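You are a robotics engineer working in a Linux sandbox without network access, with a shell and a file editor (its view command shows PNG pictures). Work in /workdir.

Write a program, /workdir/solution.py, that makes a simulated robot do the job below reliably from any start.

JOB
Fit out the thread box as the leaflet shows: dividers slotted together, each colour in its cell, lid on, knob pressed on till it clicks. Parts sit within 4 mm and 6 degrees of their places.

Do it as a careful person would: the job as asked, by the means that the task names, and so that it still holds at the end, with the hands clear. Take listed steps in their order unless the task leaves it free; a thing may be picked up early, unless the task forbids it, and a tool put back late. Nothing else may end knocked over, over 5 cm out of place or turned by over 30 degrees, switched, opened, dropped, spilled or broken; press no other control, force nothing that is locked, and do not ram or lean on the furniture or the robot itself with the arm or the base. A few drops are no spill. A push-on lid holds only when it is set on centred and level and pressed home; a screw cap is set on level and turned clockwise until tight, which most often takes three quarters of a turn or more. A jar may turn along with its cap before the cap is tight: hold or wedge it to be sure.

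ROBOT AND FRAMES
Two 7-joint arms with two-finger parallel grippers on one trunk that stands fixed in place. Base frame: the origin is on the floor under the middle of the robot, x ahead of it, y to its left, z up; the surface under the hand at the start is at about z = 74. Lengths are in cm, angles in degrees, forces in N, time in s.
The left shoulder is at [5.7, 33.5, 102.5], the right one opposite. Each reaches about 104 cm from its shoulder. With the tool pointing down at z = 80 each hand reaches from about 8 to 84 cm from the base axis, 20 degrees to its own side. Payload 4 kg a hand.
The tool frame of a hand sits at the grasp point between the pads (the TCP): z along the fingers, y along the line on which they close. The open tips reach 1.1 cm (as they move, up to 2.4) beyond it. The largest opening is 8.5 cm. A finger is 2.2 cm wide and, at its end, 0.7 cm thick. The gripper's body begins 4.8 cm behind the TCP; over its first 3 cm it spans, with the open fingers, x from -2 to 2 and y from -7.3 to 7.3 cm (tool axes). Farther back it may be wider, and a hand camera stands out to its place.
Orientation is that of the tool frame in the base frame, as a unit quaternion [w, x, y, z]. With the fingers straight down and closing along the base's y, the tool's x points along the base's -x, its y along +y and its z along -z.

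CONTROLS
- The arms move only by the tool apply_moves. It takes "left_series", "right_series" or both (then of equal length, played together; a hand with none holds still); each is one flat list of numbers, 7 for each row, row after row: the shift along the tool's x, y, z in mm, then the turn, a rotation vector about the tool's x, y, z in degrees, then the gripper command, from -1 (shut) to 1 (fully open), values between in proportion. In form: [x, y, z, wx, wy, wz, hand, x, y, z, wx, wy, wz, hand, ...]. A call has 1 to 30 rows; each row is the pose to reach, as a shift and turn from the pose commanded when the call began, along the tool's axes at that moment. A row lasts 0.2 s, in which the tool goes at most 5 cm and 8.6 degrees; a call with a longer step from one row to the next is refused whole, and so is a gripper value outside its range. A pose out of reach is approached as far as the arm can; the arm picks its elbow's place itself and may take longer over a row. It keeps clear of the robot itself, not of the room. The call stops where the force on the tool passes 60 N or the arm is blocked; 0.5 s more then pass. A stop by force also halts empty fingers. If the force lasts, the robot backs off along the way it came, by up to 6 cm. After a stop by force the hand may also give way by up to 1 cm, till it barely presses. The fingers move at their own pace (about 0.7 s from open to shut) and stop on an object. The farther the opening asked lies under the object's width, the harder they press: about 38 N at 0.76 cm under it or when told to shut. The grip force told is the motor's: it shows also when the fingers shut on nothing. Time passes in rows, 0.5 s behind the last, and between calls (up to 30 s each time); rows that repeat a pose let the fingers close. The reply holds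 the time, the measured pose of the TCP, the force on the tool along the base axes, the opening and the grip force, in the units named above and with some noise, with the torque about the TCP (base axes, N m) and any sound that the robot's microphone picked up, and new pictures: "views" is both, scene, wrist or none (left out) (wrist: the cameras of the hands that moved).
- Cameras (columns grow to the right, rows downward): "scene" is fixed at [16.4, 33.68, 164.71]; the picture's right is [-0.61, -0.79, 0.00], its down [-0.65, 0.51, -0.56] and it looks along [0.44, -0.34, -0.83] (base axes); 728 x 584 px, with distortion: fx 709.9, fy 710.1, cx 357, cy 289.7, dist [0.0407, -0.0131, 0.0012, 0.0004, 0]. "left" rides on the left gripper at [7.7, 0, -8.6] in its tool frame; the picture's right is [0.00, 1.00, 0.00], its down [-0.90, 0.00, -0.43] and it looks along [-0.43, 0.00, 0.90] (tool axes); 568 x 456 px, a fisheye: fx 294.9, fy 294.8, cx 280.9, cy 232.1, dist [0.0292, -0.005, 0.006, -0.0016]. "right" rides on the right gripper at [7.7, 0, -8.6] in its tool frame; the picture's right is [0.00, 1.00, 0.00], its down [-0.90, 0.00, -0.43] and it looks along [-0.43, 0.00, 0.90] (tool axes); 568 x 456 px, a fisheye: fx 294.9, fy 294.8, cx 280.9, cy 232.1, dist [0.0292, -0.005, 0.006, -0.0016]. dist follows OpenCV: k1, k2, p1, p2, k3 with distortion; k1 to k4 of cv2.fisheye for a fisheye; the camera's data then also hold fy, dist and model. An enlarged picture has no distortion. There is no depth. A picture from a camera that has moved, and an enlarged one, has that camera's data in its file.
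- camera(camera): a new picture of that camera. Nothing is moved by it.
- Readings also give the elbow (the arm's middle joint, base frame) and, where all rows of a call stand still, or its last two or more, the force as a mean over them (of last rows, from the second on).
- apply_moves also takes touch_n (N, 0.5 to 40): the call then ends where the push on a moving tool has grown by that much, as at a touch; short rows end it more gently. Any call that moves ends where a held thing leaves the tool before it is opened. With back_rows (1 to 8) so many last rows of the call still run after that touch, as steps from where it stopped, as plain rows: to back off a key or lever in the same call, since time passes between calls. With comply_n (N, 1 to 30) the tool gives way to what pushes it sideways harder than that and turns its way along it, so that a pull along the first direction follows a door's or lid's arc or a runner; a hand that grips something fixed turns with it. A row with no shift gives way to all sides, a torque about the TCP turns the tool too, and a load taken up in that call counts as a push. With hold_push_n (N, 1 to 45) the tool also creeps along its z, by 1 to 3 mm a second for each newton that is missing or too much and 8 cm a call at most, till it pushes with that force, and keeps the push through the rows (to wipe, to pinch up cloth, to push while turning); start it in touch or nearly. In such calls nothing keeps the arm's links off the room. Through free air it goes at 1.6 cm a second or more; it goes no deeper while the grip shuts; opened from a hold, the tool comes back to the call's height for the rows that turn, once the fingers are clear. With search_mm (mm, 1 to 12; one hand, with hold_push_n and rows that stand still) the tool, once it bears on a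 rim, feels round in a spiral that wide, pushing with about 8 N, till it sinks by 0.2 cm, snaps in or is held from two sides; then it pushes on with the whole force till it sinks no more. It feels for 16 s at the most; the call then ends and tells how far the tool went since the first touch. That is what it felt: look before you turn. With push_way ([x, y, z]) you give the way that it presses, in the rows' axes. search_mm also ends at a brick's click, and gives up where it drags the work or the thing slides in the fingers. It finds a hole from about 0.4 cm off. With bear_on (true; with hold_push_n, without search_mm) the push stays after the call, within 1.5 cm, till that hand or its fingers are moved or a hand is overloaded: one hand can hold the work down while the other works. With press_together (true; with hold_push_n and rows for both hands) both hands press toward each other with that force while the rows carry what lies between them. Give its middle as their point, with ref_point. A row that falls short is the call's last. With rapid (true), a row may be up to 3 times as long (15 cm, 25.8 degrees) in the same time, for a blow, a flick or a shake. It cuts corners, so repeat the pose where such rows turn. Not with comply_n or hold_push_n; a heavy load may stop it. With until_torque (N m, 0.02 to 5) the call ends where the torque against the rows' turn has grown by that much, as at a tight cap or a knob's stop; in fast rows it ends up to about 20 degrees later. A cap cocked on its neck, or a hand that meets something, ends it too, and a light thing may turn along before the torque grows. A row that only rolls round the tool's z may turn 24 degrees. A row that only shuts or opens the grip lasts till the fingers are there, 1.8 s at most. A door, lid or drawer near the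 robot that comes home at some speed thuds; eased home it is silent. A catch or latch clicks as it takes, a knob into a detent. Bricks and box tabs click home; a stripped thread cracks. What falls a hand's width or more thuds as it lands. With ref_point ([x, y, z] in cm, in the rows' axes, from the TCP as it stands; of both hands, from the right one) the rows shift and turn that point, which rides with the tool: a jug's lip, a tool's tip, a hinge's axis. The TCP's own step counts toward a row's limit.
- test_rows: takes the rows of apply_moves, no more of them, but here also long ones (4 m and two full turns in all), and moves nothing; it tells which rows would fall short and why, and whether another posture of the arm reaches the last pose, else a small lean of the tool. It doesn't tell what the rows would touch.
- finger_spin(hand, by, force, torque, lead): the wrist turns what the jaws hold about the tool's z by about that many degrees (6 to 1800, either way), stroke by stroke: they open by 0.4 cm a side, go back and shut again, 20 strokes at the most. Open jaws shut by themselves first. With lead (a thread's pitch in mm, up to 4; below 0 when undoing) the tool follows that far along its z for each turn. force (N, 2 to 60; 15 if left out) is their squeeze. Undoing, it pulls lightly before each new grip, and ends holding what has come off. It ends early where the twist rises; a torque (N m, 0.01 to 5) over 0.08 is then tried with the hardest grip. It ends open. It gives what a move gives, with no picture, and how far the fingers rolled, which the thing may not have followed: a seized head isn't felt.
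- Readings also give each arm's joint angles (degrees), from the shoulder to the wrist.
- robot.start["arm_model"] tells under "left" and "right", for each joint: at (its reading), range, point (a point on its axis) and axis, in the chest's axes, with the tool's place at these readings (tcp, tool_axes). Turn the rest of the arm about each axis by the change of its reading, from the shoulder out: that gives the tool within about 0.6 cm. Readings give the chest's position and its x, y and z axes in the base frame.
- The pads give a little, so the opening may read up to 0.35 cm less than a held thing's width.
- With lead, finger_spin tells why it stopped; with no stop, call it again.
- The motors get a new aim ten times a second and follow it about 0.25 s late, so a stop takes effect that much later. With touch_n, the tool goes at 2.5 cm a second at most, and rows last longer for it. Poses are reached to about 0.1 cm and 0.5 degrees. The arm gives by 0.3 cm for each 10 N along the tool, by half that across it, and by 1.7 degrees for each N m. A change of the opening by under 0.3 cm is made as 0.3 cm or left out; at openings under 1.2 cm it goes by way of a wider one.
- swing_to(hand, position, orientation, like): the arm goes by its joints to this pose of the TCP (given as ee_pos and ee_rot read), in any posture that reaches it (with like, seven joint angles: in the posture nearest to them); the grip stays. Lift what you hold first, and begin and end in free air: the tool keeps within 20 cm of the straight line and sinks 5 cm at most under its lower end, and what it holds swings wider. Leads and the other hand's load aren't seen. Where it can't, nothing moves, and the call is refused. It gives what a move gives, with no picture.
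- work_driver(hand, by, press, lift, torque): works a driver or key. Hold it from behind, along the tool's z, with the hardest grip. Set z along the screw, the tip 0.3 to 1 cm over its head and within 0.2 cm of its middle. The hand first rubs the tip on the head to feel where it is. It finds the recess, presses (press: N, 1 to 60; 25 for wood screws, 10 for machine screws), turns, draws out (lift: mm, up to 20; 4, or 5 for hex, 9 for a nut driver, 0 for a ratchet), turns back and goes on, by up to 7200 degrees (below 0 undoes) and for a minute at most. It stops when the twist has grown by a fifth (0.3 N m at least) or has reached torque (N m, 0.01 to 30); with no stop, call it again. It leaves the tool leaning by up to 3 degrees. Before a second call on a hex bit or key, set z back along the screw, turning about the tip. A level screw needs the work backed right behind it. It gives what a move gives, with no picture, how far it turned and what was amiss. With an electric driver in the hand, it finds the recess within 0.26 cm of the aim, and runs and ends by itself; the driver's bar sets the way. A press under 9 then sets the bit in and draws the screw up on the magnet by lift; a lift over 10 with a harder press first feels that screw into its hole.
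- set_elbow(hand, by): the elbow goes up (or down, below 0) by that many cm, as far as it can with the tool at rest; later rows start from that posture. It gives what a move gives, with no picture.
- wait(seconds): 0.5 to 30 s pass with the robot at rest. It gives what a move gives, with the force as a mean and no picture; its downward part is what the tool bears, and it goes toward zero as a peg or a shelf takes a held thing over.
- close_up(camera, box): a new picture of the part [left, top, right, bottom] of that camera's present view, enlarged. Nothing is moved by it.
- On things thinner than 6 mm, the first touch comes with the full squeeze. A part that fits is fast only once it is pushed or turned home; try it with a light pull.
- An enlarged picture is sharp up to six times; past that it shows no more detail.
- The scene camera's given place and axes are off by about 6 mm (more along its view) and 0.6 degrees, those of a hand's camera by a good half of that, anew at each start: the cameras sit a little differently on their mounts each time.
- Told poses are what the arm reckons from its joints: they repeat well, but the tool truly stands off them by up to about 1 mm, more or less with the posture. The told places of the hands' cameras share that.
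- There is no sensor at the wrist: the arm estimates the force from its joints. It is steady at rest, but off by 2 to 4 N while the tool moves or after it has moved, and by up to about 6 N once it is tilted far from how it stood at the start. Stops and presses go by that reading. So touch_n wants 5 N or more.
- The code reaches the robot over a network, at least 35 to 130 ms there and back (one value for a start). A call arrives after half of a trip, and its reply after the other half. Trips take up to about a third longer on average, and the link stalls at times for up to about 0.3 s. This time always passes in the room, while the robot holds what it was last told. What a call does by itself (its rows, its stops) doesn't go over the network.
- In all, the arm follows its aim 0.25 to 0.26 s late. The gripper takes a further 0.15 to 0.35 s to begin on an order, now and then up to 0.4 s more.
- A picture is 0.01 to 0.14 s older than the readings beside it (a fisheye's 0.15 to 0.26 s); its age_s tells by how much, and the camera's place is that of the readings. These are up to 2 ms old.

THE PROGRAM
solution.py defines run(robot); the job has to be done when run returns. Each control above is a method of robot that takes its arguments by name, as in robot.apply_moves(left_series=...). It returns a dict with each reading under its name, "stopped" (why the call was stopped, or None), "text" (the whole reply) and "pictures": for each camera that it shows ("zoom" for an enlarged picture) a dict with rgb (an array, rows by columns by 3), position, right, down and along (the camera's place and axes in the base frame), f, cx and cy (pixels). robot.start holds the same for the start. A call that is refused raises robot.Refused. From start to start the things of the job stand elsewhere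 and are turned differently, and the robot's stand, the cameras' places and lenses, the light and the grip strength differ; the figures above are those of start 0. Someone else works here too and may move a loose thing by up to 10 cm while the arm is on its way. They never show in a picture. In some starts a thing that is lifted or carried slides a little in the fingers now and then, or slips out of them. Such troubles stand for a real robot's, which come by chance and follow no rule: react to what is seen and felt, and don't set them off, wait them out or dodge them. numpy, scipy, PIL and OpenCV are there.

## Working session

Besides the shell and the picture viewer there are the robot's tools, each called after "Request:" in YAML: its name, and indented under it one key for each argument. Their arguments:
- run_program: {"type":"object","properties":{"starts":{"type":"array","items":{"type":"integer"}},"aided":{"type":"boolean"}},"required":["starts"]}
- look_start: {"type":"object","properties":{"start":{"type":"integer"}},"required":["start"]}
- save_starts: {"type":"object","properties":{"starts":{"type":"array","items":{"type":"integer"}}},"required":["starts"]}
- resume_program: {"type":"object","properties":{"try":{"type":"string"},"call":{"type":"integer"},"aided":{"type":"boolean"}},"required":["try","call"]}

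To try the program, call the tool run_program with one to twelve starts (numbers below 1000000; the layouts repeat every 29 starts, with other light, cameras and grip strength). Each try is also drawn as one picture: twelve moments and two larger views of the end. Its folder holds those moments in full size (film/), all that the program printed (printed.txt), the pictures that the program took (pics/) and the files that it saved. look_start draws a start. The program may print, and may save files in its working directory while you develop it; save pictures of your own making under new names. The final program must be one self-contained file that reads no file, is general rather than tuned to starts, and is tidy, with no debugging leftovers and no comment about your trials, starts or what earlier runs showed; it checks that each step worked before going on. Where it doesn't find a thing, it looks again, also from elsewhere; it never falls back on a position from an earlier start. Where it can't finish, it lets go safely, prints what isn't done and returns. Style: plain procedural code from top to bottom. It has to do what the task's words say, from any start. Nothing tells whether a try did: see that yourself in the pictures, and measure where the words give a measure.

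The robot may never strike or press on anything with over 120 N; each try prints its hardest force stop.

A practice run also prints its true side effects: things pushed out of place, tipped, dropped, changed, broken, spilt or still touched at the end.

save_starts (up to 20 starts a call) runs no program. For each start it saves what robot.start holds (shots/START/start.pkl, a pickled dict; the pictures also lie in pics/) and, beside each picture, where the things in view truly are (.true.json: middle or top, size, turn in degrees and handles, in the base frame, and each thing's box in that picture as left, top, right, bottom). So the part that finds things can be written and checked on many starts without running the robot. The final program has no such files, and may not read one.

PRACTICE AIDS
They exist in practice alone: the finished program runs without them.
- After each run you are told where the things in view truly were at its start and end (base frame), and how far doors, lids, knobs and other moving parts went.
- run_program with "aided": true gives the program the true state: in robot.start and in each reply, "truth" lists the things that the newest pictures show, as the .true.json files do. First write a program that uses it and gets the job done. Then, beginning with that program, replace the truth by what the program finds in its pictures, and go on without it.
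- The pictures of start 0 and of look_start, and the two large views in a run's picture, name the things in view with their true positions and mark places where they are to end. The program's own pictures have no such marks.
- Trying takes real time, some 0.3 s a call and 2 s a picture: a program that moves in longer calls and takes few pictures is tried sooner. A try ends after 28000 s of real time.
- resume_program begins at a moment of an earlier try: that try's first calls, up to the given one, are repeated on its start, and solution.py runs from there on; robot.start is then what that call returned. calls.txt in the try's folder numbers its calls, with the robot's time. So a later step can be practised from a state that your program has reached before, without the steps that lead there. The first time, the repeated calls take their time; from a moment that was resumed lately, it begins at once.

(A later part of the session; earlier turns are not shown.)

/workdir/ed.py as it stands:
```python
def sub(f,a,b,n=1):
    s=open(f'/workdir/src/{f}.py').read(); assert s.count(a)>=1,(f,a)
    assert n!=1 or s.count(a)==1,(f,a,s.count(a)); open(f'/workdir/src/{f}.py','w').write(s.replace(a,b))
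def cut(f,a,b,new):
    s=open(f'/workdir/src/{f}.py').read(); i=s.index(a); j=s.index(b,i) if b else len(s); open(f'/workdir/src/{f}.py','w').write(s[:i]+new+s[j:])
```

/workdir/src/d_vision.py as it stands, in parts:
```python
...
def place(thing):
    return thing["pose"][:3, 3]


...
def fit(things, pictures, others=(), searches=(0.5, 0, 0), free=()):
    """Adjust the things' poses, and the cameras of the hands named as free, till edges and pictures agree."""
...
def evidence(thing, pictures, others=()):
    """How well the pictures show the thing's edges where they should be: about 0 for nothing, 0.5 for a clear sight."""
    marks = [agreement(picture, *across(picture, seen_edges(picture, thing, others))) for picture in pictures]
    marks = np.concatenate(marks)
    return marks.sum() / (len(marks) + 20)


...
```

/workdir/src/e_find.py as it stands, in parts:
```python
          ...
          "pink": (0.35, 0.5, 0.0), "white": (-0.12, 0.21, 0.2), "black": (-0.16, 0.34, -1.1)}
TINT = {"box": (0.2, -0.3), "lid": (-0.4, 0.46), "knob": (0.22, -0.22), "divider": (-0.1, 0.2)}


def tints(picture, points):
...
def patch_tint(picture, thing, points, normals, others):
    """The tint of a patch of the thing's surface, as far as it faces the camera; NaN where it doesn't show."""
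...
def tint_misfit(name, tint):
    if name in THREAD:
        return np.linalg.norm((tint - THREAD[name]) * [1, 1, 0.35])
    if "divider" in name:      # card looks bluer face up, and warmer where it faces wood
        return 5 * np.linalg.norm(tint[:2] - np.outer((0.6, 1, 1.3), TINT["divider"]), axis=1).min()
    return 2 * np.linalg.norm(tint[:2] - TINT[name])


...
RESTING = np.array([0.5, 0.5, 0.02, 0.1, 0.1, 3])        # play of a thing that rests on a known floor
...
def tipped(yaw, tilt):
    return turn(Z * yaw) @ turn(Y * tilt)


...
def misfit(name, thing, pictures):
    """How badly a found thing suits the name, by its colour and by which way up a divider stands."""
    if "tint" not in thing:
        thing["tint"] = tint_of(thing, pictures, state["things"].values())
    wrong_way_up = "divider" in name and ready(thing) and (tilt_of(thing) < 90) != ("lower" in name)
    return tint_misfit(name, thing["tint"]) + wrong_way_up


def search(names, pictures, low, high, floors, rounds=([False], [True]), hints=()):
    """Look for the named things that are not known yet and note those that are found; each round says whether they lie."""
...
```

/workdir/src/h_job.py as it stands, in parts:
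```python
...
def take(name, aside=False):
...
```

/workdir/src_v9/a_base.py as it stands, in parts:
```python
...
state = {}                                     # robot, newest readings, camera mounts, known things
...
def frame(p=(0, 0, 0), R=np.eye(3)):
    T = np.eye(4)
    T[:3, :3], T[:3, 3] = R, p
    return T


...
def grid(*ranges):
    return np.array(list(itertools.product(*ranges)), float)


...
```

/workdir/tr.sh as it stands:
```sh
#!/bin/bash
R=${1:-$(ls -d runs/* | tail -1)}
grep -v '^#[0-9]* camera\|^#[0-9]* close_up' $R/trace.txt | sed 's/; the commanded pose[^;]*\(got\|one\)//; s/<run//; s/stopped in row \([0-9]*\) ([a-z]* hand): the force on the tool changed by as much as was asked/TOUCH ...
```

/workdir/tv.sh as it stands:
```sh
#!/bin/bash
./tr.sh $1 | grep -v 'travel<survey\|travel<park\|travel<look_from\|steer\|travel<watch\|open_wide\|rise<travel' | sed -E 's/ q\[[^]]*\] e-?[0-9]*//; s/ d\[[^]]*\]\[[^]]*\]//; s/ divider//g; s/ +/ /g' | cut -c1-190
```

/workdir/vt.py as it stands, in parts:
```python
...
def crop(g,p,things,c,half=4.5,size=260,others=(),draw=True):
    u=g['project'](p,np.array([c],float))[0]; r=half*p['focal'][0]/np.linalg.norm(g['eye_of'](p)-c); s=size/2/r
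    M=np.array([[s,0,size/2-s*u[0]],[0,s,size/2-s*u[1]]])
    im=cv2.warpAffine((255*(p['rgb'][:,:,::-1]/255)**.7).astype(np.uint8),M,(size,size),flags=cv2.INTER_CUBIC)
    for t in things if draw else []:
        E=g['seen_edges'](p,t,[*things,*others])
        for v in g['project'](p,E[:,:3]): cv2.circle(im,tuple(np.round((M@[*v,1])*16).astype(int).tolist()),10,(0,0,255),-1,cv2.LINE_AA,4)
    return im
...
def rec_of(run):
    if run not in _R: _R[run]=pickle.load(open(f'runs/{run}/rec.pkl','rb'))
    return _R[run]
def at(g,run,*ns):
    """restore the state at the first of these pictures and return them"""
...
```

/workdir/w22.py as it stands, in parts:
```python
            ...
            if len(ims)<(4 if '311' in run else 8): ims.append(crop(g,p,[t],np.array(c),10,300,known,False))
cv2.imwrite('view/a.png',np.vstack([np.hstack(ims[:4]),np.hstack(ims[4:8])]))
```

Request:
run_program:
  starts: [351,367,350,340,379,380]
  aided: true

```text
start 351: the program ran to its end; ended at 881 s after 358 calls; force stops 0; side effects: none; picture: runs/041_start351/film.png
truly, at the start (base frame, cm): thread box middle [70.9, 9.5, 76.8], turned 169.0 degrees; slotted divider middle [74.9, 38.2, 76.4], turned -90.0 degrees; slotted divider middle [78.7, 38.2, 76.4], turned -90.0 degrees; slotted divider middle [82.5, 38.2, 76.4], turned -90.0 degrees; slotted divider middle [86.3, 38.2, 76.4], turned -90.0 degrees; red reel middle [60.8, 41.5, 77.5], turned -90.0 degrees; orange reel middle [66.5, 49.0, 77.5], turned 35.0 degrees; yellow reel middle [59.2, 50.1, 77.5], turned -117.0 degrees; green reel middle [59.5, -34.1, 76.9], turned -112.0 degrees; blue reel middle [68.2, 26.0, 77.5], turned -52.0 degrees; purple reel middle [48.8, -30.1, 75.7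], turned -88.0 degrees; pink reel middle [69.9, 38.5, 77.5], turned 171.0 degrees; white reel middle [62.1, 34.5, 77.5], turned -74.0 degrees; black reel middle [61.9, 25.9, 77.5], turned 84.0 degrees; window lid middle [74.5, -27.0, 78.2], turned -96.0 degrees; lid knob middle [60.5, -23.8, 75.7], turned 26.0 degrees
truly, at the end (base frame, cm): 
Setback: the first lower divider slipped out of the fingers.
Setback: the second lower divider slipped out of the fingers.
Setback: the first upper divider slipped out of the fingers.
The thread box is fitted out.

start 367: the program ran to its end; ended at 600 s after 240 calls; force stops 0; side effects: none; picture: runs/041_start367/film.png
truly, at the start (base frame, cm): thread box middle [72.0, -6.3, 76.8], turned -87.0 degrees; slotted divider middle [74.9, 23.2, 76.4], turned -90.0 degrees; slotted divider middle [78.7, 23.2, 76.4], turned -90.0 degrees; slotted divider middle [82.5, 23.2, 76.4], turned -90.0 degrees; slotted divider middle [86.3, 23.2, 76.4], turned -90.0 degrees; red reel middle [58.6, 26.3, 77.5], turned -44.0 degrees; orange reel middle [67.9, 28.6, 77.5], turned -127.0 degrees; yellow reel middle [69.7, 18.9, 77.5], turned 59.0 degrees; green reel middle [60.3, -37.3, 77.5], turned -109.0 degrees; blue reel middle [61.7, 11.7, 77.5], turned 156.0 degrees; purple reel middle [62.4, -22.9, 77.5], turned 160.0 degrees; pink reel middle [62.3, 18.4, 77.5], turned -57.0 degrees; white reel middle [52.3, 20.0, 75.7], turned -90.0 degrees; black reel middle [68.3, 12.7, 77.5], turned -107.0 degrees; window lid middle [77.6, -40.6, 78.2], turned 178.0 degrees; lid knob middle [61.9, -46.4, 75.7], turned 177.0 degrees
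truly, at the end (base frame, cm): 
Setback: the second upper divider slipped out of the fingers.
The thread box is fitted out.

start 350: the program ran to its end; ended at 2314 s after 802 calls; force stops 0; side effects: none; picture: runs/041_start350/film.png
truly, at the start (base frame, cm): thread box middle [72.1, 5.7, 76.8], turned -94.0 degrees; slotted divider middle [74.9, 33.2, 76.4], turned -90.0 degrees; slotted divider middle [78.7, 33.2, 76.4], turned -90.0 degrees; slotted divider middle [82.5, 33.2, 76.4], turned -90.0 degrees; slotted divider middle [86.3, 33.2, 76.4], turned -90.0 degrees; red reel middle [60.7, 34.4, 77.5], turned -134.0 degrees; orange reel middle [68.3, 43.2, 77.5], turned -90.0 degrees; yellow reel middle [58.8, 41.9, 77.5], turned -155.0 degrees; green reel middle [64.5, -14.3, 77.5], turned -114.0 degrees; blue reel middle [63.5, 22.9, 77.5], turned 135.0 degrees; purple reel middle [58.9, -42.2, 75.7], turned 175.0 degrees; pink reel middle [68.3, 29.9, 77.5], turned -90.0 degrees; white reel middle [52.3, 26.6, 75.7], turned 96.0 degrees; black reel middle [68.3, 36.5, 77.5], turned -90.0 degrees; window lid middle [75.0, -32.5, 78.2], turned 81.0 degrees; lid knob middle [59.3, -13.7, 75.7], turned -27.0 degrees
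truly, at the end (base frame, cm): 
Setback: the first lower divider slipped out of the fingers.
Setback: the second lower divider slipped out of the fingers.
Setback: the first upper divider slipped out of the fingers.
Setback: the second upper divider slipped out of the fingers.
Setback: no hand can get at the first upper divider.
Setback: no hand can get at the first upper divider.
Setback: no hand can get at the first upper divider.
Setback: no hand can get at the first upper divider.
Setback: no hand can get at the first upper divider.
The thread box is fitted out.

start 340: the program ran to its end; ended at 2811 s after 921 calls; force stops 0; side effects: none; picture: runs/041_start340/film.png
truly, at the start (base frame, cm): thread box middle [66.0, -8.1, 76.8], turned 96.0 degrees; slotted divider middle [74.9, 23.2, 76.4], turned -90.0 degrees; slotted divider middle [78.7, 23.2, 76.4], turned -90.0 degrees; slotted divider middle [82.5, 23.2, 76.4], turned -90.0 degrees; slotted divider middle [86.3, 23.2, 76.4], turned -90.0 degrees; red reel middle [60.8, 26.6, 77.5], turned -90.0 degrees; orange reel middle [52.4, 17.5, 75.7], turned 90.0 degrees; yellow reel middle [60.8, 33.2, 77.5], turned -90.0 degrees; green reel middle [59.2, -47.8, 77.5], turned 163.0 degrees; blue reel middle [67.9, 6.2, 75.7], turned 175.0 degrees; purple reel middle [61.6, -27.0, 77.5], turned 93.0 degrees; pink reel middle [69.3, 19.2, 77.5], turned -75.0 degrees; white reel middle [62.3, 9.9, 77.5], turned -156.0 degrees; black reel middle [68.3, 26.6, 77.5], turned -90.0 degrees; window lid middle [78.2, -43.7, 78.2], turned -43.0 degrees; lid knob middle [60.6, -37.1, 75.7], turned 46.0 degrees
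truly, at the end (base frame, cm): thread box middle [65.7, -7.8, 76.8], turned 96.0 degrees; slotted divider middle [62.9, -8.1, 77.8], turned -84.0 degrees; slotted divider middle [68.3, -7.5, 77.8], turned -84.0 degrees; slotted divider middle [65.3, -5.1, 77.8], turned 6.0 degrees; slotted divider middle [82.3, 17.3, 75.6], turned -93.0 degrees; red reel middle [62.4, 25.7, 77.5], turned -94.0 degrees; orange reel middle [52.4, 17.5, 75.7], turned 90.0 degrees; yellow reel middle [62.9, 32.3, 77.5], turned -94.0 degrees; green reel middle [59.2, -47.8, 77.5], turned 163.0 degrees; blue reel middle [68.2, 5.2, 75.8], turned -180.0 degrees; purple reel middle [61.6, -27.0, 77.5], turned 93.0 degrees; pink reel middle [70.4, 17.9, 77.5], turned -79.0 degrees; white reel middle [62.8, 9.1, 77.5], turned -160.0 degrees; black reel middle [69.9, 25.2, 77.5], turned -94.0 degrees; window lid middle [78.2, -43.7, 78.2], turned -43.0 degrees; lid knob middle [60.6, -37.1, 75.7], turned 46.0 degrees
Setback: the first lower divider slipped out of the fingers.
Setback: the first upper divider slipped out of the fingers.
Setback: the second upper divider slipped out of the fingers.
Setback: no hand can get at the second upper divider.
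Setback: no hand can get at the second upper divider.
Setback: no hand can get at the second upper divider.
Setback: no hand can get at the second upper divider.
Setback: no hand can get at the second upper divider.
Setback: no hand can get at the second upper divider.
Setback: no hand can get at the second upper divider.
Setback: no hand can get at the second upper divider.
Setback: no hand can get at the second upper divider.
Setback: no hand can get at the second upper divider.
Not done: second upper divider, red, orange, yellow, green, blue, purple, pink, white, black, lid, knob.

start 379: the program ran to its end; ended at 1666 s after 547 calls; force stops 0; side effects: none; picture: runs/041_start379/film.png
truly, at the start (base frame, cm): thread box middle [72.1, 5.7, 76.8], turned -94.0 degrees; slotted divider middle [74.9, 33.2, 76.4], turned -90.0 degrees; slotted divider middle [78.7, 33.2, 76.4], turned -90.0 degrees; slotted divider middle [82.5, 33.2, 76.4], turned -90.0 degrees; slotted divider middle [86.3, 33.2, 76.4], turned -90.0 degrees; red reel middle [60.7, 34.4, 77.5], turned -134.0 degrees; orange reel middle [68.3, 43.2, 77.5], turned -90.0 degrees; yellow reel middle [58.8, 41.9, 77.5], turned -155.0 degrees; green reel middle [64.5, -14.3, 77.5], turned -114.0 degrees; blue reel middle [63.5, 22.9, 77.5], turned 135.0 degrees; purple reel middle [58.9, -42.2, 75.7], turned 175.0 degrees; pink reel middle [68.3, 29.9, 77.5], turned -90.0 degrees; white reel middle [52.3, 26.6, 75.7], turned 96.0 degrees; black reel middle [68.3, 36.5, 77.5], turned -90.0 degrees; window lid middle [75.0, -32.5, 78.2], turned 81.0 degrees; lid knob middle [59.3, -13.7, 75.7], turned -27.0 degrees
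truly, at the end (base frame, cm): thread box middle [72.1, 5.7, 76.8], turned -94.0 degrees; slotted divider middle [46.0, -6.0, 75.8], turned -30.0 degrees; slotted divider middle [78.7, 33.2, 76.4], turned -90.0 degrees; slotted divider middle [82.5, 33.2, 76.4], turned -90.0 degrees; slotted divider middle [86.3, 33.2, 76.4], turned -90.0 degrees; red reel middle [60.7, 34.4, 77.5], turned -135.0 degrees; orange reel middle [68.3, 43.2, 77.5], turned -90.0 degrees; yellow reel middle [58.8, 41.9, 77.5], turned -155.0 degrees; green reel middle [64.5, -14.3, 77.5], turned -114.0 degrees; blue reel middle [63.5, 22.9, 77.5], turned 135.0 degrees; purple reel middle [58.9, -42.2, 75.7], turned 175.0 degrees; pink reel middle [68.3, 29.9, 77.5], turned -90.0 degrees; white reel middle [52.3, 26.6, 75.7], turned 96.0 degrees; black reel middle [68.3, 36.5, 77.5], turned -90.0 degrees; window lid middle [75.0, -32.5, 78.2], turned 81.0 degrees; lid knob middle [59.3, -13.7, 75.7], turned -27.0 degrees
Setback: the first lower divider slipped out of the fingers.
Setback: the first lower divider slipped out of the fingers.
Setback: stopped in row 2 (right hand): the held thing left the tool; the commanded pose is now the measured one.
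Setback: the first lower divider is not to be seen.
Setback: the first lower divider is not to be seen.
Setback: the first lower divider is not to be seen.
Setback: the first lower divider is not to be seen.
Setback: the first lower divider is not to be seen.
Setback: the first lower divider is no longer where it was.
Setback: the first lower divider is not to be seen.
Setback: the first lower divider is not to be seen.
Setback: the first lower divider is not to be seen.
Setback: the first lower divider is not to be seen.
Not done: first lower divider, second lower divider, first upper divider, second upper divider, red, orange, yellow, green, blue, purple, pink, white, black, lid, knob.

start 380: the program ran to its end; ended at 581 s after 242 calls; force stops 0; side effects: none; picture: runs/041_start380/film.png
truly, at the start (base frame, cm): thread box middle [70.9, 9.5, 76.8], turned 169.0 degrees; slotted divider middle [74.9, 38.2, 76.4], turned -90.0 degrees; slotted divider middle [78.7, 38.2, 76.4], turned -90.0 degrees; slotted divider middle [82.5, 38.2, 76.4], turned -90.0 degrees; slotted divider middle [86.3, 38.2, 76.4], turned -90.0 degrees; red reel middle [60.8, 41.5, 77.5], turned -90.0 degrees; orange reel middle [66.5, 49.0, 77.5], turned 35.0 degrees; yellow reel middle [59.2, 50.1, 77.5], turned -117.0 degrees; green reel middle [59.5, -34.1, 76.9], turned -112.0 degrees; blue reel middle [68.2, 26.0, 77.5], turned -52.0 degrees; purple reel middle [48.8, -30.1, 75.7], turned -88.0 degrees; pink reel middle [69.9, 38.5, 77.5], turned 171.0 degrees; white reel middle [62.1, 34.5, 77.5], turned -74.0 degrees; black reel middle [61.9, 25.9, 77.5], turned 84.0 degrees; window lid middle [74.5, -27.0, 78.2], turned -96.0 degrees; lid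 knob middle [60.5, -23.8, 75.7], turned 26.0 degrees
truly, at the end (base frame, cm): thread box middle [70.4, 9.6, 76.8], turned 170.0 degrees; slotted divider middle [70.0, 7.0, 77.8], turned 170.0 degrees; slotted divider middle [71.0, 12.3, 77.8], turned -10.0 degrees; slotted divider middle [67.9, 10.1, 77.8], turned -100.0 degrees; slotted divider middle [73.2, 9.2, 77.8], turned 79.0 degrees; red reel middle [60.5, 41.6, 77.5], turned -90.0 degrees; orange reel middle [66.2, 49.0, 77.5], turned 35.0 degrees; yellow reel middle [58.9, 50.1, 77.5], turned -117.0 degrees; green reel middle [59.5, -34.1, 76.9], turned -112.0 degrees; blue reel middle [67.9, 26.0, 77.5], turned -52.0 degrees; purple reel middle [48.8, -30.1, 75.7], turned -88.0 degrees; pink reel middle [69.6, 38.5, 77.5], turned 171.0 degrees; white reel middle [61.8, 34.5, 77.5], turned -74.0 degrees; black reel middle [61.6, 25.9, 77.5], turned 84.0 degrees; window lid middle [74.5, -27.0, 78.2], turned -96.0 degrees; lid knob middle [60.5, -23.8, 75.7], turned 26.0 degrees
Setback: the first lower divider slipped out of the fingers.
The thread box is fitted out.
```

```bash
cd /workdir; ./tv.sh runs/041_start379 | sed -n '/INJECT/,$p' | grep -v 'rise<\|STEP\|confirm\|travel<close' | head -48
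```

```text
INJECT first lower
#45 t136 travel<put l n7 p[74.98, 10.93, 87.0] y-93p30r-0 F[1.5, -2.1, 0.9] g1.29/0 
#46 t138 travel<put l n4 p[74.93, 10.86, 87.03] y-94p30r-0 F[0.8, -1.4, 1.5] g0.0/34 
SETBACK the first lower slipped out of the fingers
STOCK [] missing; wall -54.5
 purple [ 58.9 -42.29 75.75] y-5.4 t90.0 | err[-0. -0.09 0.05] y175.0 t90 ev0.39
 white [52.31 26.5 75.75] y96.2 t90.0 | err[ 0.01 -0.1 0.05] y96.0 t90 ev0.34
 first lower [72.82 20.34 77.98] y86.4 t90.1 | err[ 0.02 -0.06 -0.02] y-94.0 t90 ev0.52
INSPECT 90 first lower [72.82 20.35 77.95] y86.4 t89.6 | err[ 0.02 -0.05 -0.05] y-94.0 t90 ev0.55
PLAN first lower left cost 2.5 final False from first lower [72.82 20.35 77.95] y86.4 t89.6 | err[ 0.02 -0.05 -0.05] y-94.0 t90
#102 t322 set_opening<take l n4 p[67.44, 11.79, 94.66] y-105p-15r-0 F[0.6, -0.2, 1.6] g4.36/0 
 refit [104] OK ev0.49 moved0.13 first lower [72.82 20.33 78.08] y86.4 t89.2 | err[ 0.02 -0.07 0.08] y-94.0 t90
#105 t326 lower<close_in l n4 {'touch_n': 8} p[72.6, 16.53, 84.04] y-94p16r1 F[1.3, -1.8, 1.6] g4.36/0 
 refit [106] OK ev0.44 moved0.02 first lower [72.81 20.32 78.1 ] y86.4 t89.0 | err[ 0.01 -0.08 0.1 ] y-94.0 t90
#107 t327 lower<take l n1 {'touch_n': 8} p[72.64, 16.5, 83.89] y-94p16r1 F[0.4, -1.6, 1.7] g4.39/0 
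#108 t329 lower<take l n7 {'touch_n': 8} p[72.63, 15.74, 81.43] y-94p16r1 F[-0.4, -1.6, 3.0] g4.36/0 
#109 t330 set_opening<take l n4 p[72.63, 15.75, 81.45] y-94p17r1 F[-0.3, -1.7, 1.3] g3.6/10 
#111 t338 travel<hand_over r n26 p[44.02, -31.0, 101.96] y0p0r0 F[0.1, 2.0, -2.1] g8.51/0 
#112 t341 set_opening<hand_over r n4 p[44.01, -30.99, 101.96] y0p0r0 F[0.0, 1.9, -2.1] g2.97/0 
#113 t345 travel<hand_over l n16 p[57.24, 2.11, 92.66] y-20p-0r30 F[1.3, -2.2, 0.6] g3.6/11 
#115 t352 travel<hand_over r n15 p[47.29, -10.21, 91.92] y-20p0r-60 F[-2.3, 1.6, -0.1] g2.97/0 
 hold [116, 117] ev0.17>0.39 before err[ 0.2 -0.12 -0.03] y-20.0 t61 after first lower [51.85 3.08 91.01] y159.7 t60.5 | err[ 0.05 -0.02 0.11] y-20.0 t61
#118 t354 hand_over<work r n6 p[49.74, -2.21, 94.26] y-21p-0r-61 F[-3.1, 0.8, -1.5] g2.97/0 
#119 t357 hand_over<work r n11 {'touch_n': 8} p[51.13, 0.9, 92.28] y-21p-1r-60 F[-3.1, 0.4, -0.2] g2.97/0 
#120 t359 set_opening<hand_over r n4 p[51.13, 0.88, 92.25] y-21p-1r-60 F[-2.8, 0.4, -0.1] g0.4/38 
#121 t361 set_opening<hand_over l n4 p[57.26, 2.13, 92.66] y-20p0r30 F[0.8, -1.3, 1.7] g5.54/0 
#122 t363 hand_over<work l n8 p[59.33, 7.74, 103.07] y-20p0r30 F[0.9, -0.9, 0.2] g5.54/0 
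#125 t375 travel<put r n13 p[45.99, -6.0, 87.04] y-30p0r0 F[-0.5, 1.2, -1.2] g0.4/38 
 hold [126, 127] ev0.45>0.54 before err[0.09 0. 0.12] y-30.0 t0 after first lower [45.92 -5.96 84.4 ] y149.6 t0.3 | err[0.02 0.04 0.1 ] y-30.0 t0
#128 t380 lower<set_down r n20 {'touch_n': 8} p[46.01, -6.01, 80.0] y-30p-0r0 F[-0.8, 1.5, 0.4] g0.0/32 
SETBACK the first lower slipped out of the fingers
SETBACK stopped in row 2 (right hand): the held thing left the tool
STOCK ['first lower'] missing; wall -54.5
 purple [ 58.9 -42.25 75.75] y-5.0 t90.0 | err[-0. -0.05 0.05] y175.0 t90 ev0.39
 white [52.29 26.55 75.75] y96.0 t90.0 | err[-0.01 -0.05 0.05] y96.0 t90 ev0.34
SETBACK the first lower is not to be seen
STOCK ['first lower'] missing; wall -54.5
 purple [ 58.91 -42.3 75.75] y-5.2 t90.0 | err[ 0.01 -0.1 0.05] y175.0 t90 ev0.39
 white [52.27 26.51 75.75] y96.0 t90.0 | err[-0.03 -0.09 0.05] y96.0 t90 ev0.34
SETBACK the first lower is not to be seen
STOCK ['first lower'] missing; wall -54.5
 purple [ 58.9 -42.26 75.75] y-4.7 t90.0 | err[-0. -0.06 0.05] y175.0 t90 ev0.39
 white [52.29 26.53 75.75] y96.1 t90.0 | err[-0.01 -0.07 0.05] y96.0 t90 ev0.34
SETBACK the first lower is not to be seen
STOCK ['first lower'] missing; wall -54.5
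 purple [ 58.9 -42.26 75.75] y-4.6 t90.0 | err[-0. -0.06 0.05] y175.0 t90 ev0.39
 white [52.33 26.52 75.75] y96.0 t90.0 | err[ 0.03 -0.08 0.05] y96.0 t90 ev0.34
SETBACK the first lower is not to be seen
```

```bash
cd /workdir && for s in 340 350; do echo == $s; ./tv.sh runs/041_start$s | sed -n '/INJECT second upper/,$p' | grep -E 'INSPECT|PLAN|draw_out<|lower<draw|SETBACK' | grep -v 'no hand' | cut -c1-150 | head -24; done
```

```text
== 340
SETBACK the second upper slipped out of the fingers
INSPECT 313 second upper [80.63 20.35 75.6 ] y89.7 t62.6 | err[ 0.03 0.05 -0. ] y-90.0 t64 ev0.53
PLAN none second upper
#331 t916 lower<draw_out l n25 {'touch_n': 6} p[79.8, 15.33, 78.1] y-0p20r-0 F[-0.9, -1.9, 1.6] g0.0/19 TOUCH23 
#332 t919 draw_out<plan_to_make_room l n10 {'hold_push_n': 7, 'touch_n': 18} p[79.66, 11.29, 77.26] y-0p20r-0 F[-3.2, -1.9, 1.5] g0.0/18 
INSPECT 376 second upper [80.92 19.85 75.6 ] y89.7 t65.2 | err[ 0.02 -0.05 -0. ] y-90.0 t64 ev0.53
PLAN none second upper
#394 t1116 lower<draw_out l n24 {'touch_n': 6} p[80.1, 15.31, 78.08] y-30p20r0 F[-2.5, -2.0, 1.7] g0.0/20 TOUCH22 
#395 t1119 draw_out<plan_to_make_room l n10 {'hold_push_n': 7, 'touch_n': 18} p[80.1, 11.47, 77.84] y-30p20r-0 F[-5.1, 1.9, 6.9] g0.0/21 
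INSPECT 442 second upper [81.33 18.89 75.62] y88.4 t64.0 | err[ 0.03 -0.01 0.02] y-91.0 t64 ev0.53
PLAN none second upper
#459 t1314 lower<draw_out l n24 {'touch_n': 6} p[80.49, 18.86, 78.14] y0p20r-0 F[-2.4, -2.6, 1.5] g0.0/20 TOUCH22 
#460 t1316 draw_out<plan_to_make_room l n11 {'hold_push_n': 7, 'touch_n': 18} p[80.47, 15.18, 78.03] y0p20r-0 F[-5.1, 2.8, 7.3] g0.0/16 
INSPECT 506 second upper [81.61 18.57 75.63] y87.6 t64.0 | err[0.01 0.07 0.03] y-92.0 t64 ev0.54
PLAN none second upper
#524 t1520 lower<draw_out l n24 {'touch_n': 6} p[80.74, 18.52, 78.1] y-0p20r0 F[-2.7, -1.3, 2.3] g0.0/20 TOUCH21 
#525 t1523 draw_out<plan_to_make_room l n10 {'hold_push_n': 7, 'touch_n': 18} p[80.64, 14.68, 78.01] y0p20r0 F[-2.5, 2.1, 6.4] g0.0/15 
INSPECT 569 second upper [81.86 18.39 75.64] y87.0 t60.1 | err[0.06 0.09 0.04] y-93.0 t63 ev0.55
PLAN none second upper
#587 t1724 lower<draw_out l n24 {'touch_n': 6} p[81.02, 18.33, 78.13] y0p20r0 F[-3.0, -3.0, 1.6] g0.0/20 TOUCH22 
#588 t1727 draw_out<plan_to_make_room l n10 {'hold_push_n': 7, 'touch_n': 18} p[80.9, 14.7, 78.05] y0p21r-0 F[-3.1, 1.9, 6.4] g0.0/15 
INSPECT 635 second upper [82.04 18.07 75.61] y86.1 t63.9 | err[ 0.04 -0.03 0.01] y-94.0 t64 ev0.53
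PLAN none second upper
#653 t1931 lower<draw_out l n24 {'touch_n': 6} p[81.03, 13.4, 78.09] y-30p20r-0 F[-2.2, -1.7, 1.8] g0.0/20 TOUCH22 
== 350
SETBACK the second upper slipped out of the fingers
INSPECT 323 first upper [80.09 31.07 75.62] y89.8 t115.2 | err[ 0.09 -0.03 0.02] y-90.0 t116 ev0.47
PLAN none first upper
PLAN second upper left cost 0.5 final False from second upper [74.61 25.88 76.46] y-90.3 t167.1 | err[ 0.11 -0.02 0.06] y-90.0 t167 OLD
INSPECT 357 first upper [80.1 31.1 75.65] y89.8 t115.4 ev0.46
PLAN none first upper
#378 t1062 lower<draw_out l n24 {'touch_n': 6} p[79.48, 25.67, 78.85] y30p20r0 F[1.1, 2.2, 0.4] g0.0/22 TOUCH20 
#379 t1064 draw_out<plan_to_make_room l n11 {'hold_push_n': 7, 'touch_n': 18} p[79.51, 21.6, 77.25] y30p20r0 F[-0.8, 1.6, 6.1] g0.0/17 
INSPECT 428 first upper [80.29 30.17 75.69] y89.9 t114.2 ev0.48
PLAN none first upper
#445 t1272 lower<draw_out l n24 {'touch_n': 6} p[79.59, 24.68, 78.45] y30p20r-0 F[-2.0, 1.0, -0.7] g0.0/20 TOUCH21 
#446 t1275 draw_out<plan_to_make_room l n11 {'hold_push_n': 7, 'touch_n': 18} p[79.59, 21.07, 77.25] y30p20r-0 F[-1.7, 4.7, 3.8] g0.0/17 
INSPECT 492 first upper [80.49 29.96 75.6 ] y88.1 t115.2 ev0.48
PLAN none first upper
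#512 t1491 lower<draw_out l n24 {'touch_n': 6} p[79.68, 24.55, 78.77] y30p20r0 F[-0.2, -1.4, 0.6] g0.0/22 TOUCH20 
#513 t1494 draw_out<plan_to_make_room l n10 {'hold_push_n': 7, 'touch_n': 18} p[79.63, 20.51, 77.25] y30p20r-0 F[-1.4, 2.4, 6.8] g0.0/17 
INSPECT 560 first upper [80.61 29.18 75.65] y87.0 t116.5 ev0.46
PLAN none first upper
#581 t1706 lower<draw_out l n24 {'touch_n': 6} p[79.64, 24.53, 78.62] y-30p20r0 F[0.6, 1.3, 0.0] g0.0/17 TOUCH20 
#582 t1709 draw_out<plan_to_make_room l n11 {'hold_push_n': 7, 'touch_n': 18} p[79.39, 20.41, 77.24] y-30p20r-0 F[1.0, 0.0, 1.3] g0.0/17 
INSPECT 630 first upper [80.62 29.35 75.66] y87.0 t116.6 ev0.47
PLAN none first upper
#648 t1931 lower<draw_out l n24 {'touch_n': 6} p[79.63, 23.98, 78.42] y30p20r-0 F[-0.7, -0.8, -0.5] g0.0/20 TOUCH21 
#649 t1934 draw_out<plan_to_make_room l n11 {'hold_push_n': 7, 'touch_n': 18} p[79.58, 20.03, 77.24] y30p20r0 F[-2.8, 1.0, 6.3] g0.0/17 
```

```bash
cd /workdir && cat > w32.py <<'E'
from w14 import *
run='041_start379'; R=rec_of(run)['rec']; print([r['n'] for r in R if 128<r['n']<230])
name='first lower divider'; c=np.array((46,-6,75.8)); ims=[]
import re
hands=''.join(r['hand'][0] if r['data'].get('dist') is not None else 'z' for r in R)
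i=[k for k,r in enumerate(R) if r['n']>128][0]
for N in ([r['n'] for r in R[i:i+12]],[r['n'] for r in R[i+12:i+17]]):
    P=at(g,run,*N); known=list(state['things'].values())
    t=dict(kind='divider',pose=frame(c,tipped(-30,0)),play=RESTING); fit([t],P,known,(.3,0,0)); print(N,evidence(t,P,known),place(t),misfit(name,t,P),t['tint'])
    faces = grid([-7, -6, -5, -4, -1, 0, 1, 4, 5, 6, 7], [0.2, -0.2], [-0.3, 0.3])
    for p in P:
        v=patch_tint(p,t,faces,np.sign(faces*Y),known)
        if np.isfinite(v).all():
            print(p['n'],v)
            if len(ims)<8: ims.append(crop(g,p,[t],c,10,300,known,False))
cv2.imwrite('view/a.png',np.vstack([np.hstack(ims[:4]),np.hstack((ims+ims)[4:8])]))
E
python3 w32.py
```

```text
[134, 136, 138, 140, 142, 144, 148, 150, 152, 154, 156, 158, 163, 165, 167, 169, 171, 175, 177, 179, 181, 183, 185, 188, 190, 192, 194, 196, 198, 203, 205, 207, 209, 211, 215, 217, 219, 221, 223, 225, 228]
[134, 136, 138, 140, 142, 144, 148, 150, 152, 154, 156, 158] 0.3567294155009035 [45.97 -5.97 75.8 ] 0.5470519512837485 [-0.22  0.2   0.  ]
134 [-0.23  0.21 -0.41]
136 [-0.21  0.2  -0.59]
138 [-0.2   0.21 -0.49]
140 [-0.2   0.19 -0.5 ]
142 [-0.23  0.2  -0.53]
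156 [-0.24  0.11 -0.87]
158 [-0.22  0.11 -1.08]
[163, 165, 167, 169, 171] 0.36660137879277876 [45.98 -5.97 75.79] 0.6675873805277049 [-0.21  0.13  0.  ]
163 [-0.23  0.13 -1.  ]
165 [-0.12  0.11 -1.08]
167 [-0.19  0.18 -0.61]
171 [-0.24  0.12 -1.05]
```

View /workdir/view/a.png

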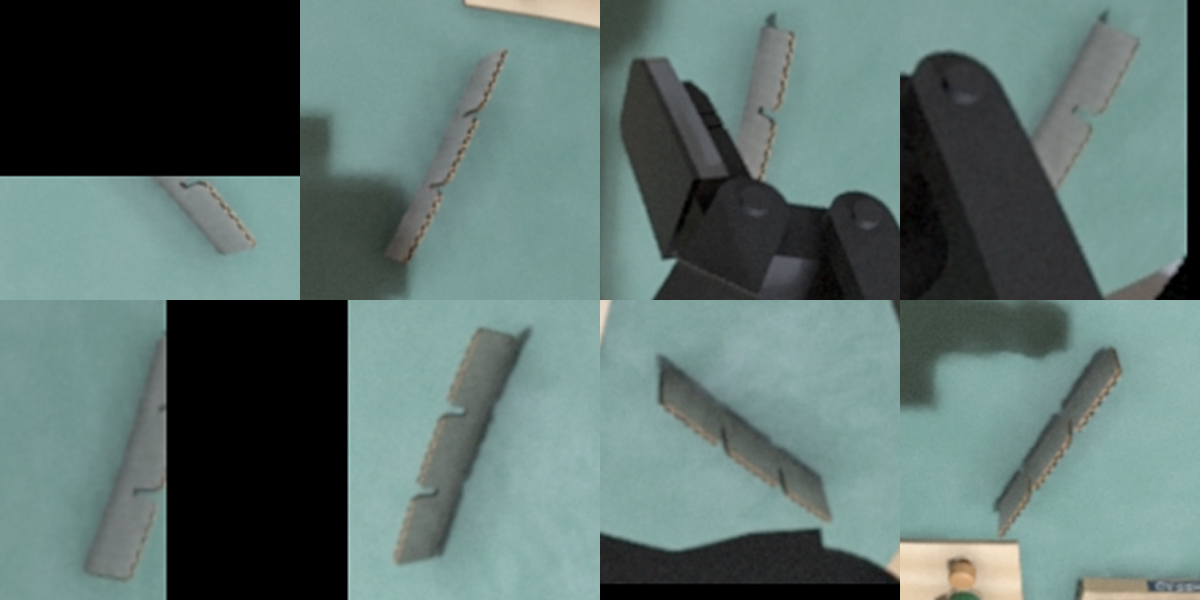

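```bash
cd /workdir && cat > e42.py <<'E'
from ed import *
sub('e_find','''    if "divider" in name:      # card looks bluer face up, and warmer where it faces wood
        return 5 * np.linalg.norm(tint[:2] - np.outer((0.6, 1, 1.3), TINT["divider"]), axis=1).min()
''','''    if "divider" in name:
        return 5 * np.linalg.norm(tint[:2] - TINT["divider"] - CARD_CASTS, axis=1).min()
''')
sub('e_find','''"divider": (-0.1, 0.2)}
''','''"divider": (-0.1, 0.2)}
CARD_CASTS = [(0, 0), (-0.03, 0.06), (0.04, -0.08), (-0.1, -0.04)]      # card that faces upward, a board or the table
''')
E
python3 e42.py; python3 - <<'E'
import glob,re,collections
tot=collections.Counter(); nat=collections.Counter(); per=[]
for f in sorted(glob.glob('/workdir/runs/0[2-4][0-9]_*/trace.txt')):
    L=open(f).read().split('\n'); inj=False; k=0; picks=0; since=[]
    for i,l in enumerate(L):
        if l.startswith('INJECT'): inj=True
        if 'rise<take' in l and ' g0.4/' in l or re.search(r'set_opening<take.* g[0-9.]+/[1-9]\d',l) and 'set_opening' in l: picks+=1
        if l.startswith('SETBACK') and 'slipped' in l:
            if not inj:
                prev=[x for x in L[max(i-4,0):i] if x.startswith('#')][-1]
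                kind='divider' if 'divider' in l else 'lid' if 'lid' in l else 'knob' if 'knob' in l else 'reel'
                nat[kind,prev.split()[2]]+=1; k+=1
                if kind=='divider': print(f.split('/')[3],re.sub(r' q\[.*?\]| d\[.*?\]\[.*?\]','',prev)[:150])
            inj=False
    per.append((picks,k))
print(len(per),sum(p for p,_ in per),sum(k for _,k in per),collections.Counter(k for _,k in per)); print(nat)
E
```

```text
020_start10 #43 t125 rise<take l n7  p[65.11, 33.35, 86.85] y90p5r0 F[0.1, 0.8, 0.2] g0.0 e35 stopped in row 7 (left hand): the held thing left the tool; the comm
020_start21 #46 t146 travel<put l n12  p[71.47, 14.05, 86.94] y-89p10r0 F[0.1, 1.8, -3.0] g0.0 e30 stopped in row 4 (left hand): the held thing left the tool; the
020_start23 #69 t185 rise<take l n7  p[68.91, 23.64, 85.49] y-90p15r0 F[-0.2, 0.4, -1.6] g0.0 e38 stopped in row 6 (left hand): the held thing left the tool; the 
020_start9 #93 t229 travel<put l n15  p[70.9, 26.43, 87.6] y68p0r-0 F[-0.2, 0.5, -0.9] g0.0 e34 stopped in row 5 (left hand): the held thing left the tool; the c
022_start157 #160 t391 rise<take l n7  p[77.34, 23.4, 86.97] y-91p15r-4 F[1.1, 0.3, -2.6] g0.0/28 e33 stopped in row 7 (left hand): the held thing left the tool; t
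022_start157 #326 t819 rise<take l n7  p[80.52, 23.23, 84.81] y-90p5r-12 F[-0.6, 0.5, 0.1] g0.0/25 e34 stopped in row 5 (left hand): the held thing left the tool; 
031_start178 #149 t410 rise<take l n6  p[70.46, 28.32, 85.13] y90p1r-3 F[-0.7, 0.9, -1.0] g3.31/0 e28 stopped in row 6 (left hand): the held thing left the tool; t
031_start186 #197 t555 rise<take l n6  p[62.16, -6.29, 88.1] y-92p-1r-4 F[1.2, 0.2, 0.3] g0.0/20 e14 stopped in row 6 (left hand): the held thing left the tool; th
031_start189 #267 t638 rise<take l n7  p[75.98, 28.25, 86.56] y-90p-0r-4 F[-0.8, -0.3, 0.9] g0.0/27 e35 stopped in row 7 (left hand): the held thing left the tool;
032_start231 #47 t154 travel<put l n12  p[72.03, 3.49, 86.75] y-90p40r0 F[0.9, 0.4, -2.6] g0.0/19 e36 stopped in row 8 (left hand): the held thing left the tool; t
034_start186 #237 t642 travel<put l n18  p[71.05, 7.23, 87.22] y-48p9r-2 F[1.6, 0.7, 0.3] g0.0/21 e25 stopped in row 9 (left hand): the held thing left the tool; t
036_start292 #119 t270 rise<take l n7  p[84.96, 33.25, 84.83] y-90p5r-16 F[-0.8, 0.9, 0.8] g0.0/24 e40 stopped in row 6 (left hand): the held thing left the tool; 
038_start306 #156 t400 rise<take l n7  p[72.52, 33.29, 84.88] y-90p-0r-0 F[-2.1, -0.7, 1.5] g0.0/34 e41 stopped in row 5 (left hand): the held thing left the tool;
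038_start311 #46 t149 rise<take l n7  p[74.71, 23.41, 87.1] y-90p10r-4 F[-0.3, 1.6, 0.5] g0.0/16 e36 stopped in row 7 (left hand): the held thing left the tool; th
039_start331 #148 t370 travel<put l n18  p[73.91, 14.42, 87.18] y-66p9r-2 F[-1.0, -0.9, 0.4] g0.0/29 e34 stopped in row 6 (left hand): the held thing left the tool
040_start336 #297 t763 travel<hand_over l n30  p[79.19, 23.72, 85.83] y68p1r7 F[-0.4, -0.1, 0.9] g3.24/0 e26 stopped in row 5 (left hand): the held thing left the 
040_start350 #68 t174 rise<take l n7  p[78.36, 33.22, 85.29] y90p-5r8 F[0.5, 0.4, -0.6] g0.0/22 e36 stopped in row 6 (left hand): the held thing left the tool; the
041_start350 #44 t131 rise<take l n7  p[75.07, 33.61, 86.98] y-90p30r0 F[0.7, 1.4, -2.0] g0.0/22 e46 stopped in row 7 (left hand): the held thing left the tool; th
041_start379 #128 t380 lower<set_down r n20 {'touch_n': 8} p[46.01, -6.01, 80.0] y-30p-0r0 F[-0.8, 1.5, 0.4] g0.0/32 e-9  
84 967 40 Counter({0: 55, 1: 21, 2: 6, 3: 1, 4: 1})
Counter({('divider', 'rise<take'): 12, ('reel', 'rise<take'): 6, ('reel', 'travel<put'): 5, ('divider', 'travel<put'): 5, ('lid', 'travel<put'): 3, ('reel', 'lower<set_down'): 2, ('lid', 'rise<take'): 2, ('reel', 'travel<park'): 1, ('knob', 'rise<take'): 1, ('knob', 'travel<put'): 1, ('divider', 'travel<hand_over'): 1, ('divider', 'lower<set_down'): 1})
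```

```bash
cd /workdir && cat mk.sh && cat inject.txt && wc -l src/*.py && ls runs | tail -12
```

```text
#!/bin/bash
cd /workdir; cat src/a_base.py src/b_motion.py src/c_shapes.py src/d_vision.py src/e_find.py src/f_plan.py src/g_look.py src/h_job.py > solution.py
[ "$1" = final ] || cat src/dev_log.py >> solution.py
python3 -m pyflakes solution.py 2>/dev/null | grep -v redefinition; python3 -m py_compile solution.py; wc -l solution.py
dict(drop=DIVIDERS,only=DIVIDERS,rows=(3,12),setbacks=12,p=.6,seed=5)
    94 src/a_base.py
   172 src/b_motion.py
   189 src/c_shapes.py
   206 src/d_vision.py
    93 src/dev_log.py
   340 src/e_find.py
   221 src/f_plan.py
   282 src/g_look.py
   346 src/h_job.py
    46 src/t_geom.py
    42 src/t_mech.py
    28 src/t_mech2.py
    23 src/t_mech3.py
    17 src/t_survey.py
  2099 total
040_start336
040_start350
040_start351
040_start365
040_start367
040_start369
041_start340
041_start350
041_start351
041_start367
041_start379
041_start380
```

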